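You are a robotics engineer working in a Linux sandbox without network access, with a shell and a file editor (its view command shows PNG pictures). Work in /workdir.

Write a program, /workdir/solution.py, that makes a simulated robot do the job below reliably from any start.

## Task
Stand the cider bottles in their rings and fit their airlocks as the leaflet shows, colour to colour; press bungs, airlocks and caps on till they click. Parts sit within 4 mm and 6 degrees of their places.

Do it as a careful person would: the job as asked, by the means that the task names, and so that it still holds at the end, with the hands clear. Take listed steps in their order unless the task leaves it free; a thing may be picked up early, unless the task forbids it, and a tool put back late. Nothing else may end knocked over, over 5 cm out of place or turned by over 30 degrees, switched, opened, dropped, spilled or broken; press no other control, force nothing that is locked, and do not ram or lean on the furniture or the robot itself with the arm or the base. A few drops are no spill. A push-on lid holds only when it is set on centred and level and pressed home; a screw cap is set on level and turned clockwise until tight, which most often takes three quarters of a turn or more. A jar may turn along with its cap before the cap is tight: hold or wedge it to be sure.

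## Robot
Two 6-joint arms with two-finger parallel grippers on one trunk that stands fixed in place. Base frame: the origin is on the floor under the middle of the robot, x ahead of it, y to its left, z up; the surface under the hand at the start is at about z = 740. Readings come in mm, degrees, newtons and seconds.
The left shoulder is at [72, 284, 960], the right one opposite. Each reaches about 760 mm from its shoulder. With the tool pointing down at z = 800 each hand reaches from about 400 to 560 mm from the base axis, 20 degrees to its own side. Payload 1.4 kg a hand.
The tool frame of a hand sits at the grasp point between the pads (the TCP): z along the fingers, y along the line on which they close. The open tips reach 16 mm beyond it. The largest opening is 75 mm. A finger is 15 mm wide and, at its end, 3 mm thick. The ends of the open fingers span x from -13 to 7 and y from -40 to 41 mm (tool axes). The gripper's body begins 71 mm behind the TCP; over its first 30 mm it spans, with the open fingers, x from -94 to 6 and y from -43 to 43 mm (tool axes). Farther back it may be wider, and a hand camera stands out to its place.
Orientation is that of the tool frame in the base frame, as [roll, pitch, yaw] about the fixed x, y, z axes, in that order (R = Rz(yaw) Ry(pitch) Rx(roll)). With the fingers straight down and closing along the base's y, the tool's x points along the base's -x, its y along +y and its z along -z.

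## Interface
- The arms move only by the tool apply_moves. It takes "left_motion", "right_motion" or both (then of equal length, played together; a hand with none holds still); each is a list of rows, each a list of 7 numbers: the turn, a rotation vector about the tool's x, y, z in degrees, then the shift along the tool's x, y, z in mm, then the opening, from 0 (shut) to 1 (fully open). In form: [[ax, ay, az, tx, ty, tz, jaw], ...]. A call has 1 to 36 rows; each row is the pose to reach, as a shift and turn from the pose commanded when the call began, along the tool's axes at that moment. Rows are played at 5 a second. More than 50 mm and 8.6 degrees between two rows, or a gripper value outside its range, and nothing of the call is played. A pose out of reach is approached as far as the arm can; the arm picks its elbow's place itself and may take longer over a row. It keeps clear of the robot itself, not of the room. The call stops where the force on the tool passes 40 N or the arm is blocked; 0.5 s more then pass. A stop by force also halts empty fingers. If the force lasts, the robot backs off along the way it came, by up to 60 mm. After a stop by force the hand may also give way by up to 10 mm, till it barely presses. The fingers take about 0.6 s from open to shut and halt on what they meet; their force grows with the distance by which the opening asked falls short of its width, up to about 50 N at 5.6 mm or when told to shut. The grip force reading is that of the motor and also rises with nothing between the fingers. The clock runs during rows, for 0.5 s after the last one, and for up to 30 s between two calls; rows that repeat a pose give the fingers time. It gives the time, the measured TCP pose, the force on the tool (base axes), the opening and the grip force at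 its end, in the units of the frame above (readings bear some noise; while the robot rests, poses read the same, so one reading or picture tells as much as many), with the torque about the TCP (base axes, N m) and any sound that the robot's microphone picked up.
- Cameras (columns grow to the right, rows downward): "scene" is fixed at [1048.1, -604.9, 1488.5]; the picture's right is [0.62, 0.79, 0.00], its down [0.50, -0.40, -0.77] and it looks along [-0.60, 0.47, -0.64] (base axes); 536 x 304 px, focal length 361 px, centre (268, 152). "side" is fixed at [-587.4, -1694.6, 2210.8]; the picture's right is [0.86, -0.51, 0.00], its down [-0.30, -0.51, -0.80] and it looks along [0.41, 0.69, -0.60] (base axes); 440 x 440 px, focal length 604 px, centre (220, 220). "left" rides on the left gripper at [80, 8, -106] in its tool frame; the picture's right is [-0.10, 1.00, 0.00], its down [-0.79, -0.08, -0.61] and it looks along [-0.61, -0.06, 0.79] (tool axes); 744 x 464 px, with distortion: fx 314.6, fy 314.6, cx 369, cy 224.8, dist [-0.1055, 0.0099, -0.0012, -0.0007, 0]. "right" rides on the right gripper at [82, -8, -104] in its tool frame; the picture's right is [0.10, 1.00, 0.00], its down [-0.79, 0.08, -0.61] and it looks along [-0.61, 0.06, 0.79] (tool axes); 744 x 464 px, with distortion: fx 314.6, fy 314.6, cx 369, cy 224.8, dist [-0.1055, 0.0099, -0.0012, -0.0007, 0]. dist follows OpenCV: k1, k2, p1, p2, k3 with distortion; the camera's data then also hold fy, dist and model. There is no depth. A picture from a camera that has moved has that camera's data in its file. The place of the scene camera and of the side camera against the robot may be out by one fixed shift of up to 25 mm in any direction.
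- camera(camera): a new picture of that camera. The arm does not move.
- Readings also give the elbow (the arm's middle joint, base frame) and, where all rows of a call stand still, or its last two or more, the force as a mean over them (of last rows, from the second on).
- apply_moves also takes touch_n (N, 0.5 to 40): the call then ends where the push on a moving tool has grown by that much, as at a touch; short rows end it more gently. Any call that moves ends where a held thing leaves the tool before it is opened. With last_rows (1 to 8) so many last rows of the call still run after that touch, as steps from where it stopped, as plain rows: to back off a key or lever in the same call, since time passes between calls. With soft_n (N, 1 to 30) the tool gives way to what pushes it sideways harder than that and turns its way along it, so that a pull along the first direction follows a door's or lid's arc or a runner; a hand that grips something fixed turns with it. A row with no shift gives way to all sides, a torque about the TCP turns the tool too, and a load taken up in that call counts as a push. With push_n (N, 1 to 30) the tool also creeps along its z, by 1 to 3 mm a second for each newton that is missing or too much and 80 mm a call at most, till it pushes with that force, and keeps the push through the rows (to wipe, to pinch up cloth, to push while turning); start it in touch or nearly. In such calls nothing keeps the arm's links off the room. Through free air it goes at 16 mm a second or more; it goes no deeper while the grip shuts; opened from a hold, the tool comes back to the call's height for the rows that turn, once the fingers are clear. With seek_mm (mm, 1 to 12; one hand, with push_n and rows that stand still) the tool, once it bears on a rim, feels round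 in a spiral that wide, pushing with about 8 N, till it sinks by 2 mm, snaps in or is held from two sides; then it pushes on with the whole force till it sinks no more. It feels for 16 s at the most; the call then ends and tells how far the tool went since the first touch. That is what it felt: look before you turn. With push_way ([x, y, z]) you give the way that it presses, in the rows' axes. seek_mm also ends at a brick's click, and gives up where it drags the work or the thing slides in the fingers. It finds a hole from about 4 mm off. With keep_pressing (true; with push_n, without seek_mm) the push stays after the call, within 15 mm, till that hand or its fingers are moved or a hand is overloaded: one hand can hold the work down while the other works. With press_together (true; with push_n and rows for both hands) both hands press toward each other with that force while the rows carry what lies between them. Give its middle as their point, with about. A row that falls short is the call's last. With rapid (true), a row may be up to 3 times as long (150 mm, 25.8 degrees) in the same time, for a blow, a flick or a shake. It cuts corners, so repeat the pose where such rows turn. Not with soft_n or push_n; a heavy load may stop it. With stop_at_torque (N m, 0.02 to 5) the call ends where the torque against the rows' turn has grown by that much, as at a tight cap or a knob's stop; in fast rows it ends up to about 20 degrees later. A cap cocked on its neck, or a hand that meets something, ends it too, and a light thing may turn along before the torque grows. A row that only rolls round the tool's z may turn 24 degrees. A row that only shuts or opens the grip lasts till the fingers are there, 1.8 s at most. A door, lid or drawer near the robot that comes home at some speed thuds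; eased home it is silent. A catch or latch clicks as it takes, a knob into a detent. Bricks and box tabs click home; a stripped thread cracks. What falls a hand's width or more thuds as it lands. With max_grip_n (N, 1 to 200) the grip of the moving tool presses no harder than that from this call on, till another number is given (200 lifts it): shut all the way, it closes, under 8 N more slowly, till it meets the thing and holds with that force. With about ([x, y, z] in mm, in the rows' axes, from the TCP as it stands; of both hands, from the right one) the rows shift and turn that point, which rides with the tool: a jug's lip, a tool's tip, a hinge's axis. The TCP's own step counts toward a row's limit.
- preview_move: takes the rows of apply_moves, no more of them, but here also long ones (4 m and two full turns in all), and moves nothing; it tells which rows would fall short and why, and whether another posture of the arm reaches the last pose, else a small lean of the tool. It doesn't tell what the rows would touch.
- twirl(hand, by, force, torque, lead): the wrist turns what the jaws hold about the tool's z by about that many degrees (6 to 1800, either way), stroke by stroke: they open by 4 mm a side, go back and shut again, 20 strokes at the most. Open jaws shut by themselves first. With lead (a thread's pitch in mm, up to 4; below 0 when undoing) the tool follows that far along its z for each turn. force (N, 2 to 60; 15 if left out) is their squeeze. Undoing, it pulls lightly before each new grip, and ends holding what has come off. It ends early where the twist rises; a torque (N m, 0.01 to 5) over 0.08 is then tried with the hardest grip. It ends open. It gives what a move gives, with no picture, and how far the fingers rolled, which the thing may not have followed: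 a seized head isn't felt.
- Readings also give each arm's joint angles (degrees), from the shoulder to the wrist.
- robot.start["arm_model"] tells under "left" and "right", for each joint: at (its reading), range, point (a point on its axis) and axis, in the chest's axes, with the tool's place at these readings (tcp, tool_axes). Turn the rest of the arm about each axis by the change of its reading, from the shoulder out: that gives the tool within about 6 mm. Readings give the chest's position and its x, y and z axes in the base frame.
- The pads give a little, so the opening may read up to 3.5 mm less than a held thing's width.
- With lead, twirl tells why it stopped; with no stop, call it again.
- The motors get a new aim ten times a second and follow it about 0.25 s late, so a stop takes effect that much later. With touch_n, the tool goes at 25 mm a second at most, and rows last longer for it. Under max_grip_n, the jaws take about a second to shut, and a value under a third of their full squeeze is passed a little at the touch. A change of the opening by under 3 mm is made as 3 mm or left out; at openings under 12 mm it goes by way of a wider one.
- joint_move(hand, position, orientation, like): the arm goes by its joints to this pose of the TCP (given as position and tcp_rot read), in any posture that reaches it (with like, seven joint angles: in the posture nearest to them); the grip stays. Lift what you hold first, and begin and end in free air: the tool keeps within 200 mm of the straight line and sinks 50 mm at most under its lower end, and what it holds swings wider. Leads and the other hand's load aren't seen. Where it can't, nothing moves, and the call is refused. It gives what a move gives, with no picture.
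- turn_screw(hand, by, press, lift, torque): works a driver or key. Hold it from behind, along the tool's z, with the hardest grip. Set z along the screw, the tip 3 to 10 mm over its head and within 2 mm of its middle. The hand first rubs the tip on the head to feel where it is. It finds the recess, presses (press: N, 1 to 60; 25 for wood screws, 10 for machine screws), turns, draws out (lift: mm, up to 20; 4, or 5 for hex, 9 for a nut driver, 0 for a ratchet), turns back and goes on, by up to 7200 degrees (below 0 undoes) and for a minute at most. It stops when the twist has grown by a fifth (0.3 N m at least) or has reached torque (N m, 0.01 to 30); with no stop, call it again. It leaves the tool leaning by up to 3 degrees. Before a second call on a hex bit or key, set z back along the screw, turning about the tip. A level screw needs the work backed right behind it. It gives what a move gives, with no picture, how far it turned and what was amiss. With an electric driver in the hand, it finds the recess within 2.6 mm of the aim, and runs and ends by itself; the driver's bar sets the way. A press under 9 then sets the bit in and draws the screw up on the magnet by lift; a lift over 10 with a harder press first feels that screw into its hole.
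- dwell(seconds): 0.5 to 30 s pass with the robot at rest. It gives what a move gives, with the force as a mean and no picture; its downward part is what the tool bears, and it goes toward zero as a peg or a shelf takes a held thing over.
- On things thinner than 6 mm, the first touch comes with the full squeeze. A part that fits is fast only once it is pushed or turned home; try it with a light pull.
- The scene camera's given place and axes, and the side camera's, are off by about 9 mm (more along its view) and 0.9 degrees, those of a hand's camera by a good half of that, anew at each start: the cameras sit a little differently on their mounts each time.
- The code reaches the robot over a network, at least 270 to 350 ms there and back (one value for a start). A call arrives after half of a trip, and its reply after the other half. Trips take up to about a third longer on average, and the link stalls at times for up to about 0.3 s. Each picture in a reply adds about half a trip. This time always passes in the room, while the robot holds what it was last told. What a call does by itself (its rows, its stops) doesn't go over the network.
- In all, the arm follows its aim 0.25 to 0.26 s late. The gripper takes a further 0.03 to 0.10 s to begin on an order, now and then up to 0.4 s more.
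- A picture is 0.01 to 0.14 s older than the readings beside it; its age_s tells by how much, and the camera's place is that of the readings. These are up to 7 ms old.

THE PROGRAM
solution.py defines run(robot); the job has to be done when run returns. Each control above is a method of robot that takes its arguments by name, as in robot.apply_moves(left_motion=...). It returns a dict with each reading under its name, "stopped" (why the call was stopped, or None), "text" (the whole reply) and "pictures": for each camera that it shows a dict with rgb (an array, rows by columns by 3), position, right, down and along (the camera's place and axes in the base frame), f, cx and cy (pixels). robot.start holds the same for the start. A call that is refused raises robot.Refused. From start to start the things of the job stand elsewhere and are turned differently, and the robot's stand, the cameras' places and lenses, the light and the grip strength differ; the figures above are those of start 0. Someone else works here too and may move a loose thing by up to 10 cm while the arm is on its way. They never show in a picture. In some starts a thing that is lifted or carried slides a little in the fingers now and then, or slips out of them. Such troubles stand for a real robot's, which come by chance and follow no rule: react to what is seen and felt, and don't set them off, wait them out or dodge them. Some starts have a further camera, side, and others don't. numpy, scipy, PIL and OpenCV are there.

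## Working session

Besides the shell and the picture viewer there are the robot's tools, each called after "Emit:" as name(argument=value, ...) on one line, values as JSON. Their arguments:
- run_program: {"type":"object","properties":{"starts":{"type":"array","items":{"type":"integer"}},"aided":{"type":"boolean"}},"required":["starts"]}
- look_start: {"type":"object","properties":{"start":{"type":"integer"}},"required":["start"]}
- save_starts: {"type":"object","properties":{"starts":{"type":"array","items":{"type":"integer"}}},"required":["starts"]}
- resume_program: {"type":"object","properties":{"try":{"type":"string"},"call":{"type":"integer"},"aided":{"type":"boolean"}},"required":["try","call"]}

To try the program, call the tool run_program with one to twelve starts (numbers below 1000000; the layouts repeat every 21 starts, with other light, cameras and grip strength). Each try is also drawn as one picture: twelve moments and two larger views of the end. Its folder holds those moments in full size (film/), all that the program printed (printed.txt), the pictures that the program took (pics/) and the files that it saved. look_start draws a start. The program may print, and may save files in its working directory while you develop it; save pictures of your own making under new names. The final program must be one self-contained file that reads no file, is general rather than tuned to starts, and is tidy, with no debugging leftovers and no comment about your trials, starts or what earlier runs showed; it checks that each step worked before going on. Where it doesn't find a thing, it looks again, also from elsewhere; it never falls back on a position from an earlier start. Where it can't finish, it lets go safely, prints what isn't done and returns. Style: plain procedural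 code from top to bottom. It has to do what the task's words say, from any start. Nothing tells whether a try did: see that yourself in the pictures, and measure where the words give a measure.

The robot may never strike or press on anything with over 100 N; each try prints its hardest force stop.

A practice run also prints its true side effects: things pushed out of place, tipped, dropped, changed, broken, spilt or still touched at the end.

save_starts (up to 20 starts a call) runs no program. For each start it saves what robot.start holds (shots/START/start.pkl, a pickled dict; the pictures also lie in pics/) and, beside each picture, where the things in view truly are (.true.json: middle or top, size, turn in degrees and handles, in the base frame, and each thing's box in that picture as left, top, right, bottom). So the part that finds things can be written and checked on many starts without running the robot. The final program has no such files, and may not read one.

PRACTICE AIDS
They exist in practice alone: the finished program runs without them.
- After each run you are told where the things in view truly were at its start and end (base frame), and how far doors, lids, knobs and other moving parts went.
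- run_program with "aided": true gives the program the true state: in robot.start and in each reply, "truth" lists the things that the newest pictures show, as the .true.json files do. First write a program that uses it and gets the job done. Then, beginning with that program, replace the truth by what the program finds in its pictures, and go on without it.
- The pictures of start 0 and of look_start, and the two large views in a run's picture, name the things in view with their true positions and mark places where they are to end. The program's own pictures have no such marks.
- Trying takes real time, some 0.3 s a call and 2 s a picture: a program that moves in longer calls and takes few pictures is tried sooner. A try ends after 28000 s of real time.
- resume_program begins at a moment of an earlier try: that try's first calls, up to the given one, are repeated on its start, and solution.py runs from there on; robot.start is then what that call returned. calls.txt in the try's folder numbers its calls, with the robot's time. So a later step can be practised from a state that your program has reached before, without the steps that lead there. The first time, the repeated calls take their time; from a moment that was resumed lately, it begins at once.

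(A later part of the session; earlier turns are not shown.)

Emit:
run_program(starts=[578624,246783,256633,919961,760782,235195,866393,272556,500239,738107])

```text
start 578624: the program ran to its end; ended at 1189 s after 630 calls; force stops 0; side effects: none; picture: runs/074_start578624/film.png
truly, at the start (base frame, mm): red trial bottle middle [500.0, 321.0, 812.0], turned 119.0 degrees; airlock float middle [456.0, -482.0, 762.0], turned 139.0 degrees; green trial bottle middle [604.0, 411.0, 812.0], turned -73.0 degrees; airlock float middle [342.0, -225.0, 762.0], turned 5.0 degrees; blue trial bottle middle [681.0, 137.0, 812.0], turned -54.0 degrees; airlock float middle [320.0, -400.0, 762.0], turned -173.0 degrees; red bung middle [754.0, -285.0, 753.0], turned 109.0 degrees; red airlock middle [483.0, -361.0, 757.0], turned -176.0 degrees; red airlock cap middle [451.0, -229.0, 747.0], turned -177.0 degrees; green bung middle [566.0, -329.0, 753.0], turned 58.0 degrees; green airlock middle [619.0, -227.0, 757.0], turned -5.0 degrees; green airlock cap middle [509.0, -557.0, 747.0], turned -62.0 degrees; blue bung middle [539.0, -268.0, 753.0], turned -8.0 degrees; blue airlock middle [367.0, -424.0, 757.0], turned -100.0 degrees; blue airlock cap middle [676.0, -194.0, 747.0], turned 58.0 degrees; airlock rack middle [660.0, -350.0, 755.0], turned -90.0 degrees
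truly, at the end (base frame, mm): red trial bottle middle [550.0, 50.0, 832.0], turned 87.0 degrees; airlock float middle [549.0, 49.0, 959.0], turned -170.0 degrees; green trial bottle middle [549.0, -52.0, 832.0], turned -120.0 degrees; airlock float middle [547.0, -52.0, 959.0], turned -9.0 degrees; blue trial bottle middle [549.0, -150.0, 832.0], turned -111.0 degrees; airlock float middle [549.0, -151.0, 959.0], turned 47.0 degrees; red bung middle [550.0, 50.0, 906.0], turned 146.0 degrees; red airlock middle [550.0, 50.0, 944.0], turned -150.0 degrees; red airlock cap middle [550.0, 50.0, 983.0], turned -150.0 degrees; green bung middle [549.0, -52.0, 906.0], turned 104.0 degrees; green airlock middle [549.0, -52.0, 944.0], turned -153.0 degrees; green airlock cap middle [549.0, -52.0, 983.0], turned -3.0 degrees; blue bung middle [549.0, -150.0, 906.0], turned 5.0 degrees; blue airlock middle [549.0, -150.0, 944.0], turned -162.0 degrees; blue airlock cap middle [549.0, -150.0, 983.0], turned 55.0 degrees
green bung: it has moved
white float: it slipped from the fingers
All three bottles are fitted.

start 246783: the program ran to its end; ended at 1385 s after 727 calls; force stops 0; side effects: none; picture: runs/074_start246783/film.png
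truly, at the start (base frame, mm): red trial bottle middle [574.0, 340.0, 812.0], turned 86.0 degrees; airlock float middle [717.0, -146.0, 762.0], turned 38.0 degrees; green trial bottle middle [366.0, 151.0, 812.0], turned -94.0 degrees; airlock float middle [294.0, -199.0, 762.0], turned -13.0 degrees; blue trial bottle middle [342.0, 282.0, 812.0], turned -137.0 degrees; airlock float middle [463.0, -109.0, 762.0], turned -97.0 degrees; red bung middle [544.0, -436.0, 753.0], turned -117.0 degrees; red airlock middle [570.0, -104.0, 757.0], turned -97.0 degrees; red airlock cap middle [445.0, -227.0, 747.0], turned 168.0 degrees; green bung middle [764.0, -349.0, 753.0], turned -106.0 degrees; green airlock middle [726.0, -391.0, 757.0], turned 14.0 degrees; green airlock cap middle [627.0, -37.0, 747.0], turned 1.0 degrees; blue bung middle [487.0, -367.0, 753.0], turned -8.0 degrees; blue airlock middle [621.0, 68.0, 757.0], turned 118.0 degrees; blue airlock cap middle [387.0, -125.0, 747.0], turned -24.0 degrees; airlock rack middle [589.0, -213.0, 755.0], turned -89.0 degrees
truly, at the end (base frame, mm): red trial bottle middle [500.0, 199.0, 832.0], turned 68.0 degrees; airlock float middle [501.0, 201.0, 959.0], turned 119.0 degrees; green trial bottle middle [501.0, 100.0, 832.0], turned -92.0 degrees; blue trial bottle middle [500.0, 0.0, 832.0], turned -169.0 degrees; airlock float middle [500.0, 101.0, 959.0], turned -76.0 degrees; red bung middle [500.0, 199.0, 906.0], turned -36.0 degrees; red airlock middle [500.0, 199.0, 944.0], turned 176.0 degrees; red airlock cap middle [500.0, 199.0, 983.0], turned -152.0 degrees; green bung middle [501.0, 100.0, 906.0], turned -64.0 degrees; green airlock middle [501.0, 100.0, 944.0], turned 53.0 degrees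; green airlock cap middle [501.0, 100.0, 983.0], turned 9.0 degrees; blue bung middle [500.0, 0.0, 906.0], turned 35.0 degrees; blue airlock middle [500.0, 0.0, 944.0], turned 132.0 degrees; blue airlock cap middle [500.0, 0.0, 983.0], turned 0.0 degrees
green airlock: it slipped from the fingers
white float: it is barely in reach
All three bottles are fitted.

start 256633: the program ran to its end; ended at 1255 s after 643 calls; force stops 0; side effects: none; picture: runs/074_start256633/film.png
truly, at the start (base frame, mm): red trial bottle middle [390.0, 376.0, 812.0], turned -118.0 degrees; airlock float middle [707.0, -4.0, 762.0], turned -167.0 degrees; green trial bottle middle [745.0, 402.0, 812.0], turned -91.0 degrees; airlock float middle [593.0, 29.0, 762.0], turned 72.0 degrees; blue trial bottle middle [653.0, 155.0, 812.0], turned -23.0 degrees; airlock float middle [541.0, -466.0, 762.0], turned 99.0 degrees; red bung middle [312.0, -196.0, 753.0], turned -140.0 degrees; red airlock middle [461.0, -353.0, 757.0], turned 8.0 degrees; red airlock cap middle [393.0, -135.0, 747.0], turned 20.0 degrees; green bung middle [458.0, -161.0, 753.0], turned -125.0 degrees; green airlock middle [689.0, -276.0, 757.0], turned -145.0 degrees; green airlock cap middle [389.0, -361.0, 747.0], turned -111.0 degrees; blue bung middle [491.0, -293.0, 753.0], turned 2.0 degrees; blue airlock middle [703.0, -186.0, 757.0], turned 23.0 degrees; blue airlock cap middle [324.0, -2.0, 747.0], turned 42.0 degrees
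truly, at the end (base frame, mm): red trial bottle middle [500.0, 200.0, 832.0], turned -144.0 degrees; airlock float middle [499.0, 200.0, 959.0], turned -119.0 degrees; green trial bottle middle [500.0, 99.0, 832.0], turned -125.0 degrees; airlock float middle [498.0, 100.0, 959.0], turned 31.0 degrees; blue trial bottle middle [499.0, 1.0, 832.0], turned -44.0 degrees; red bung middle [500.0, 200.0, 906.0], turned -90.0 degrees; red airlock middle [500.0, 200.0, 944.0], turned 45.0 degrees; red airlock cap middle [500.0, 200.0, 983.0], turned 60.0 degrees; green bung middle [500.0, 99.0, 906.0], turned -100.0 degrees; green airlock middle [500.0, 99.0, 944.0], turned 123.0 degrees; green airlock cap middle [500.0, 99.0, 983.0], turned -58.0 degrees; blue bung middle [499.0, 1.0, 906.0], turned 35.0 degrees; blue airlock middle [499.0, 1.0, 944.0], turned 148.0 degrees; blue airlock cap middle [499.0, 1.0, 983.0], turned 59.0 degrees
All three bottles are fitted.

start 919961: the program ran to its end; ended at 1216 s after 643 calls; force stops 0; side effects: none; picture: runs/074_start919961/film.png
truly, at the start (base frame, mm): red trial bottle middle [368.0, 550.0, 812.0], turned 108.0 degrees; airlock float middle [358.0, 218.0, 762.0], turned 39.0 degrees; green trial bottle middle [354.0, 387.0, 812.0], turned -4.0 degrees; airlock float middle [605.0, 234.0, 762.0], turned 9.0 degrees; blue trial bottle middle [604.0, 587.0, 812.0], turned -83.0 degrees; airlock float middle [438.0, -203.0, 762.0], turned -47.0 degrees; red bung middle [683.0, -26.0, 753.0], turned 3.0 degrees; red airlock middle [684.0, 112.0, 757.0], turned -55.0 degrees; red airlock cap middle [298.0, 132.0, 747.0], turned -91.0 degrees; green bung middle [529.0, -97.0, 753.0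], turned -172.0 degrees; green airlock middle [473.0, 3.0, 757.0], turned 82.0 degrees; green airlock cap middle [387.0, 12.0, 747.0], turned 8.0 degrees; blue bung middle [445.0, -88.0, 753.0], turned -100.0 degrees; blue airlock middle [298.0, 134.0, 771.0], turned -143.0 degrees; blue airlock cap middle [681.0, 290.0, 747.0], turned -100.0 degrees
truly, at the end (base frame, mm): red trial bottle middle [500.0, 399.0, 832.0], turned 80.0 degrees; airlock float middle [501.0, 301.0, 959.0], turned 58.0 degrees; green trial bottle middle [500.0, 298.0, 832.0], turned -21.0 degrees; airlock float middle [499.0, 199.0, 959.0], turned 52.0 degrees; blue trial bottle middle [500.0, 199.0, 832.0], turned -124.0 degrees; airlock float middle [502.0, 399.0, 959.0], turned 30.0 degrees; red bung middle [500.0, 399.0, 906.0], turned 34.0 degrees; red airlock middle [500.0, 399.0, 944.0], turned -162.0 degrees; red airlock cap middle [500.0, 399.0, 983.0], turned -31.0 degrees; green bung middle [500.0, 298.0, 906.0], turned -131.0 degrees; green airlock middle [500.0, 298.0, 944.0], turned -154.0 degrees; green airlock cap middle [500.0, 298.0, 983.0], turned 49.0 degrees; blue bung middle [500.0, 199.0, 906.0], turned -88.0 degrees; blue airlock middle [500.0, 199.0, 944.0], turned 155.0 degrees; blue airlock cap middle [500.0, 199.0, 983.0], turned -113.0 degrees
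white float: no place to look from
white float: no free way
All three bottles are fitted.

start 760782: the program ran to its end; ended at 1141 s after 620 calls; force stops 0; side effects: none; picture: runs/074_start760782/film.png
truly, at the start (base frame, mm): red trial bottle middle [386.0, 257.0, 812.0], turned -85.0 degrees; airlock float middle [710.0, -216.0, 762.0], turned -72.0 degrees; green trial bottle middle [644.0, -39.0, 812.0], turned -142.0 degrees; airlock float middle [437.0, -245.0, 762.0], turned -77.0 degrees; blue trial bottle middle [624.0, 81.0, 812.0], turned -90.0 degrees; airlock float middle [697.0, -117.0, 762.0], turned -122.0 degrees; red bung middle [720.0, -417.0, 753.0], turned -53.0 degrees; red airlock middle [590.0, -154.0, 757.0], turned -4.0 degrees; red airlock cap middle [329.0, -166.0, 747.0], turned -23.0 degrees; green bung middle [652.0, -175.0, 753.0], turned -172.0 degrees; green airlock middle [536.0, -448.0, 757.0], turned 6.0 degrees; green airlock cap middle [492.0, -462.0, 747.0], turned -111.0 degrees; blue bung middle [418.0, -416.0, 753.0], turned -42.0 degrees; blue airlock middle [415.0, -548.0, 757.0], turned 32.0 degrees; blue airlock cap middle [379.0, -92.0, 747.0], turned -53.0 degrees
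truly, at the end (base frame, mm): red trial bottle middle [499.0, 50.0, 832.0], turned -107.0 degrees; airlock float middle [498.0, -47.0, 959.0], turned -10.0 degrees; green trial bottle middle [499.0, -50.0, 832.0], turned -136.0 degrees; airlock float middle [501.0, -151.0, 959.0], turned -67.0 degrees; blue trial bottle middle [501.0, -150.0, 832.0], turned -104.0 degrees; airlock float middle [500.0, 49.0, 959.0], turned -127.0 degrees; red bung middle [499.0, 50.0, 906.0], turned -5.0 degrees; red airlock middle [499.0, 50.0, 944.0], turned -124.0 degrees; red airlock cap middle [499.0, 50.0, 983.0], turned 7.0 degrees; green bung middle [499.0, -50.0, 906.0], turned -168.0 degrees; green airlock middle [499.0, -50.0, 944.0], turned -94.0 degrees; green airlock cap middle [499.0, -50.0, 983.0], turned -60.0 degrees; blue bung middle [501.0, -150.0, 906.0], turned -3.0 degrees; blue airlock middle [501.0, -150.0, 944.0], turned -151.0 degrees; blue airlock cap middle [501.0, -150.0, 983.0], turned -65.0 degrees
All three bottles are fitted.

start 235195: the program ran to its end; ended at 1316 s after 701 calls; force stops 0; side effects: none; picture: runs/074_start235195/film.png
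truly, at the start (base frame, mm): red trial bottle middle [442.0, 427.0, 812.0], turned 153.0 degrees; airlock float middle [692.0, -71.0, 762.0], turned 22.0 degrees; green trial bottle middle [447.0, 700.0, 812.0], turned -86.0 degrees; airlock float middle [597.0, -316.0, 762.0], turned -48.0 degrees; blue trial bottle middle [588.0, 497.0, 812.0], turned 20.0 degrees; airlock float middle [394.0, -209.0, 762.0], turned 3.0 degrees; red bung middle [550.0, -241.0, 753.0], turned 40.0 degrees; red airlock middle [374.0, 156.0, 757.0], turned -14.0 degrees; red airlock cap middle [355.0, 200.0, 747.0], turned -41.0 degrees; green bung middle [495.0, -140.0, 753.0], turned 67.0 degrees; green airlock middle [645.0, 349.0, 757.0], turned -103.0 degrees; green airlock cap middle [649.0, 93.0, 747.0], turned -45.0 degrees; blue bung middle [321.0, -114.0, 753.0], turned 159.0 degrees; blue airlock middle [660.0, 163.0, 757.0], turned -173.0 degrees; blue airlock cap middle [617.0, 250.0, 747.0], turned 74.0 degrees; airlock rack middle [610.0, -100.0, 755.0], turned -90.0 degrees
truly, at the end (base frame, mm): red trial bottle middle [501.0, 299.0, 832.0], turned 135.0 degrees; airlock float middle [500.0, 300.0, 959.0], turned 100.0 degrees; green trial bottle middle [501.0, 199.0, 832.0], turned -145.0 degrees; airlock float middle [500.0, 199.0, 959.0], turned 22.0 degrees; blue trial bottle middle [501.0, 99.0, 832.0], turned -25.0 degrees; airlock float middle [500.0, 100.0, 959.0], turned 0.0 degrees; red bung middle [501.0, 299.0, 906.0], turned 112.0 degrees; red airlock middle [501.0, 299.0, 944.0], turned 166.0 degrees; red airlock cap middle [501.0, 299.0, 983.0], turned -23.0 degrees; green bung middle [501.0, 199.0, 906.0], turned 69.0 degrees; green airlock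 middle [501.0, 199.0, 944.0], turned -25.0 degrees; green airlock cap middle [501.0, 199.0, 983.0], turned -22.0 degrees; blue bung middle [501.0, 99.0, 906.0], turned 161.0 degrees; blue airlock middle [501.0, 99.0, 944.0], turned 126.0 degrees; blue airlock cap middle [501.0, 99.0, 983.0], turned 54.0 degrees
All three bottles are fitted.

start 866393: the program ran to its end; ended at 1223 s after 632 calls; force stops 0; side effects: none; picture: runs/074_start866393/film.png
truly, at the start (base frame, mm): red trial bottle middle [336.0, 601.0, 812.0], turned -147.0 degrees; airlock float middle [589.0, 341.0, 762.0], turned -104.0 degrees; green trial bottle middle [341.0, 416.0, 812.0], turned 172.0 degrees; airlock float middle [657.0, 234.0, 762.0], turned 175.0 degrees; blue trial bottle middle [533.0, 605.0, 812.0], turned 163.0 degrees; airlock float middle [611.0, 180.0, 762.0], turned 178.0 degrees; red bung middle [371.0, -103.0, 753.0], turned -57.0 degrees; red airlock middle [652.0, -193.0, 757.0], turned -106.0 degrees; red airlock cap middle [553.0, -139.0, 747.0], turned -11.0 degrees; green bung middle [704.0, 79.0, 753.0], turned 66.0 degrees; green airlock middle [390.0, 129.0, 757.0], turned 32.0 degrees; green airlock cap middle [275.0, 57.0, 747.0], turned 32.0 degrees; blue bung middle [471.0, -232.0, 753.0], turned 153.0 degrees; blue airlock middle [470.0, -45.0, 757.0], turned 46.0 degrees; blue airlock cap middle [676.0, 171.0, 747.0], turned 6.0 degrees
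truly, at the end (base frame, mm): red trial bottle middle [501.0, 399.0, 832.0], turned 178.0 degrees; airlock float middle [501.0, 399.0, 959.0], turned -140.0 degrees; green trial bottle middle [500.0, 298.0, 832.0], turned 149.0 degrees; airlock float middle [500.0, 296.0, 959.0], turned -179.0 degrees; blue trial bottle middle [498.0, 200.0, 832.0], turned 117.0 degrees; airlock float middle [499.0, 200.0, 959.0], turned 96.0 degrees; red bung middle [501.0, 399.0, 906.0], turned 8.0 degrees; red airlock middle [501.0, 399.0, 944.0], turned 175.0 degrees; red airlock cap middle [501.0, 399.0, 983.0], turned 45.0 degrees; green bung middle [500.0, 298.0, 906.0], turned 82.0 degrees; green airlock middle [500.0, 298.0, 944.0], turned -176.0 degrees; green airlock cap middle [500.0, 298.0, 983.0], turned 92.0 degrees; blue bung middle [498.0, 200.0, 906.0], turned 163.0 degrees; blue airlock middle [498.0, 200.0, 944.0], turned 106.0 degrees; blue airlock cap middle [498.0, 200.0, 983.0], turned -25.0 degrees
All three bottles are fitted.

start 272556: the program ran to its end; ended at 1403 s after 714 calls; force stops 0; side effects: none; picture: runs/074_start272556/film.png
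truly, at the start (base frame, mm): red trial bottle middle [401.0, 384.0, 812.0], turned 25.0 degrees; airlock float middle [664.0, -67.0, 762.0], turned -143.0 degrees; green trial bottle middle [539.0, 309.0, 812.0], turned 108.0 degrees; airlock float middle [518.0, -112.0, 762.0], turned -142.0 degrees; blue trial bottle middle [390.0, 160.0, 812.0], turned -61.0 degrees; airlock float middle [276.0, -287.0, 762.0], turned -173.0 degrees; red bung middle [569.0, -361.0, 753.0], turned 17.0 degrees; red airlock middle [515.0, -422.0, 757.0], turned -15.0 degrees; red airlock cap middle [748.0, -91.0, 747.0], turned -9.0 degrees; green bung middle [464.0, -206.0, 753.0], turned 49.0 degrees; green airlock middle [587.0, 106.0, 757.0], turned -54.0 degrees; green airlock cap middle [589.0, -9.0, 747.0], turned 171.0 degrees; blue bung middle [630.0, -332.0, 753.0], turned 129.0 degrees; blue airlock middle [428.0, -434.0, 757.0], turned -48.0 degrees; blue airlock cap middle [378.0, -227.0, 747.0], turned -43.0 degrees; airlock rack middle [610.0, -200.0, 755.0], turned -90.0 degrees
truly, at the end (base frame, mm): red trial bottle middle [501.0, 199.0, 832.0], turned -2.0 degrees; airlock float middle [499.0, 200.0, 959.0], turned -91.0 degrees; green trial bottle middle [501.0, 99.0, 832.0], turned 82.0 degrees; airlock float middle [500.0, 100.0, 959.0], turned -135.0 degrees; blue trial bottle middle [500.0, -1.0, 832.0], turned -77.0 degrees; airlock float middle [498.0, 1.0, 959.0], turned -119.0 degrees; red bung middle [501.0, 199.0, 906.0], turned 97.0 degrees; red airlock middle [501.0, 199.0, 944.0], turned 158.0 degrees; red airlock cap middle [501.0, 199.0, 983.0], turned 38.0 degrees; green bung middle [501.0, 99.0, 906.0], turned 77.0 degrees; green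 airlock middle [501.0, 99.0, 944.0], turned -131.0 degrees; green airlock cap middle [501.0, 99.0, 983.0], turned -129.0 degrees; blue bung middle [500.0, -1.0, 906.0], turned 166.0 degrees; blue airlock middle [500.0, -1.0, 944.0], turned -145.0 degrees; blue airlock cap middle [500.0, -1.0, 983.0], turned -22.0 degrees
red airlock: it slipped from the fingers
All three bottles are fitted.

start 500239: the program ran to its end; ended at 1245 s after 695 calls; force stops 0; side effects: none; picture: runs/074_start500239/film.png
truly, at the start (base frame, mm): red trial bottle middle [348.0, 501.0, 812.0], turned 9.0 degrees; airlock float middle [498.0, -273.0, 762.0], turned -152.0 degrees; green trial bottle middle [624.0, 633.0, 812.0], turned -71.0 degrees; airlock float middle [566.0, -27.0, 762.0], turned -78.0 degrees; blue trial bottle middle [404.0, 318.0, 812.0], turned 80.0 degrees; airlock float middle [677.0, 190.0, 762.0], turned -31.0 degrees; red bung middle [536.0, -145.0, 753.0], turned 51.0 degrees; red airlock middle [344.0, 147.0, 757.0], turned -27.0 degrees; red airlock cap middle [602.0, 209.0, 747.0], turned 49.0 degrees; green bung middle [658.0, -212.0, 753.0], turned -32.0 degrees; green airlock middle [721.0, -47.0, 757.0], turned 86.0 degrees; green airlock cap middle [513.0, 52.0, 747.0], turned 76.0 degrees; blue bung middle [388.0, -103.0, 753.0], turned 89.0 degrees; blue airlock middle [424.0, -222.0, 757.0], turned -141.0 degrees; blue airlock cap middle [383.0, 95.0, 747.0], turned 146.0 degrees; airlock rack middle [650.0, -4.0, 755.0], turned -91.0 degrees
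truly, at the end (base frame, mm): red trial bottle middle [501.0, 399.0, 832.0], turned -14.0 degrees; airlock float middle [503.0, 198.0, 959.0], turned -117.0 degrees; green trial bottle middle [501.0, 299.0, 832.0], turned -52.0 degrees; airlock float middle [500.0, 298.0, 959.0], turned -45.0 degrees; blue trial bottle middle [501.0, 200.0, 832.0], turned 64.0 degrees; airlock float middle [500.0, 399.0, 959.0], turned -7.0 degrees; red bung middle [501.0, 399.0, 906.0], turned 107.0 degrees; red airlock middle [501.0, 399.0, 944.0], turned 110.0 degrees; red airlock cap middle [501.0, 399.0, 983.0], turned 72.0 degrees; green bung middle [501.0, 299.0, 906.0], turned 59.0 degrees; green airlock middle [501.0, 299.0, 944.0], turned 174.0 degrees; green airlock cap middle [501.0, 299.0, 983.0], turned 105.0 degrees; blue bung middle [501.0, 200.0, 906.0], turned 129.0 degrees; blue airlock middle [501.0, 200.0, 944.0], turned 175.0 degrees; blue airlock cap middle [501.0, 200.0, 983.0], turned 167.0 degrees
red airlock: it has moved
All three bottles are fitted.

start 738107: the program ran to its end; ended at 1182 s after 621 calls; force stops 0; side effects: none; picture: runs/074_start738107/film.png
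truly, at the start (base frame, mm): red trial bottle middle [477.0, 330.0, 812.0], turned 156.0 degrees; airlock float middle [706.0, -69.0, 762.0], turned 98.0 degrees; green trial bottle middle [364.0, 179.0, 812.0], turned 60.0 degrees; airlock float middle [637.0, 36.0, 762.0], turned -93.0 degrees; blue trial bottle middle [616.0, 133.0, 812.0], turned -61.0 degrees; airlock float middle [279.0, -333.0, 762.0], turned 175.0 degrees; red bung middle [635.0, -102.0, 753.0], turned 169.0 degrees; red airlock middle [568.0, -406.0, 757.0], turned 13.0 degrees; red airlock cap middle [309.0, -57.0, 747.0], turned -40.0 degrees; green bung middle [681.0, -489.0, 753.0], turned -74.0 degrees; green airlock middle [447.0, -449.0, 757.0], turned 19.0 degrees; green airlock cap middle [367.0, -346.0, 747.0], turned -127.0 degrees; blue bung middle [490.0, -554.0, 753.0], turned 2.0 degrees; blue airlock middle [374.0, -353.0, 771.0], turned 130.0 degrees; blue airlock cap middle [350.0, 70.0, 747.0], turned 81.0 degrees; airlock rack middle [613.0, -329.0, 755.0], turned -86.0 degrees
truly, at the end (base frame, mm): red trial bottle middle [500.0, 99.0, 832.0], turned 128.0 degrees; airlock float middle [503.0, 99.0, 959.0], turned 101.0 degrees; green trial bottle middle [501.0, 0.0, 832.0], turned 37.0 degrees; airlock float middle [500.0, -2.0, 959.0], turned -82.0 degrees; blue trial bottle middle [500.0, -102.0, 832.0], turned -87.0 degrees; airlock float middle [501.0, -101.0, 959.0], turned -147.0 degrees; red bung middle [500.0, 99.0, 906.0], turned 172.0 degrees; red airlock middle [500.0, 99.0, 944.0], turned 143.0 degrees; red airlock cap middle [500.0, 99.0, 983.0], turned -9.0 degrees; green bung middle [501.0, 0.0, 906.0], turned -34.0 degrees; green airlock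 middle [501.0, 0.0, 944.0], turned 115.0 degrees; green airlock cap middle [501.0, 0.0, 983.0], turned -84.0 degrees; blue bung middle [500.0, -102.0, 906.0], turned 54.0 degrees; blue airlock middle [500.0, -102.0, 944.0], turned -154.0 degrees; blue airlock cap middle [500.0, -102.0, 983.0], turned 53.0 degrees
All three bottles are fitted.
```

```bash
cd /workdir && export OMP_NUM_THREADS=1 && python cups.py 074_start246783:500,0 074_start256633:499,1; python - <<'E'
import cv2,numpy as np
a=[cv2.imread(f'runs/074_start{s}/film.png')[600:1000,:640] for s in (246783,256633)]
cv2.imwrite('view/b.png',np.hstack(a))
E
cmp solution.py final_073.py && echo same
```

```text
same
```

View /workdir/view/a.png

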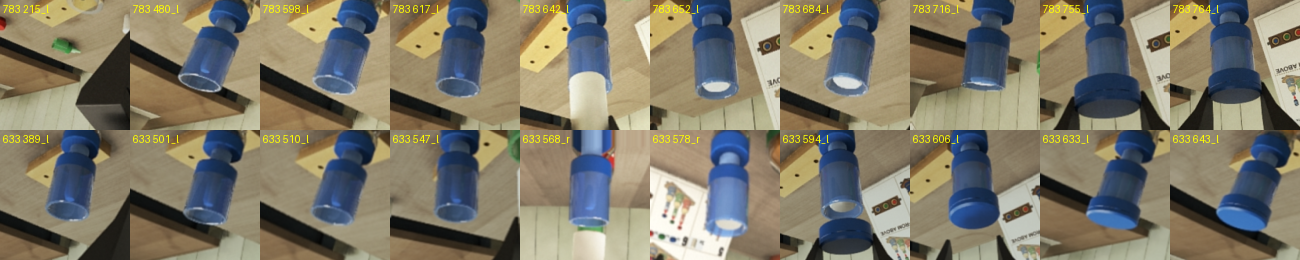

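View /workdir/view/b.png

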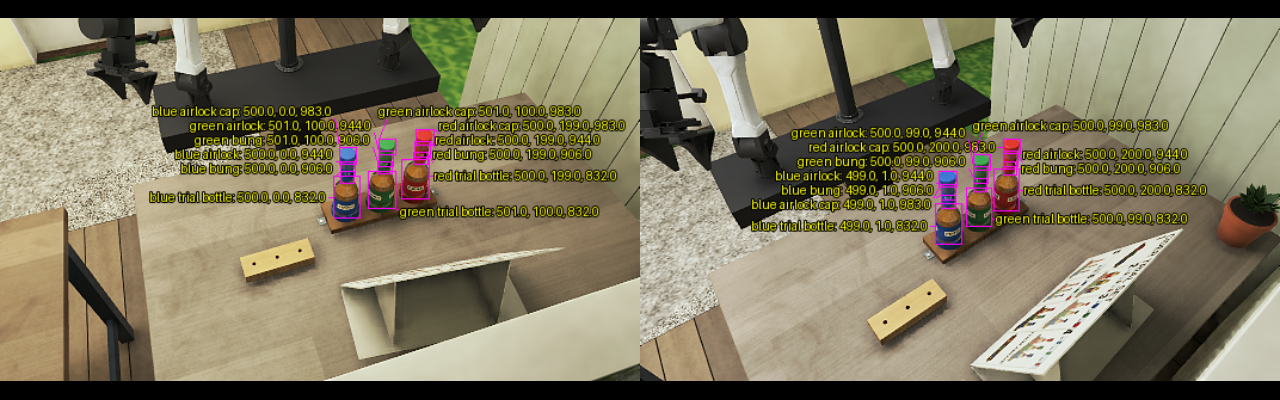

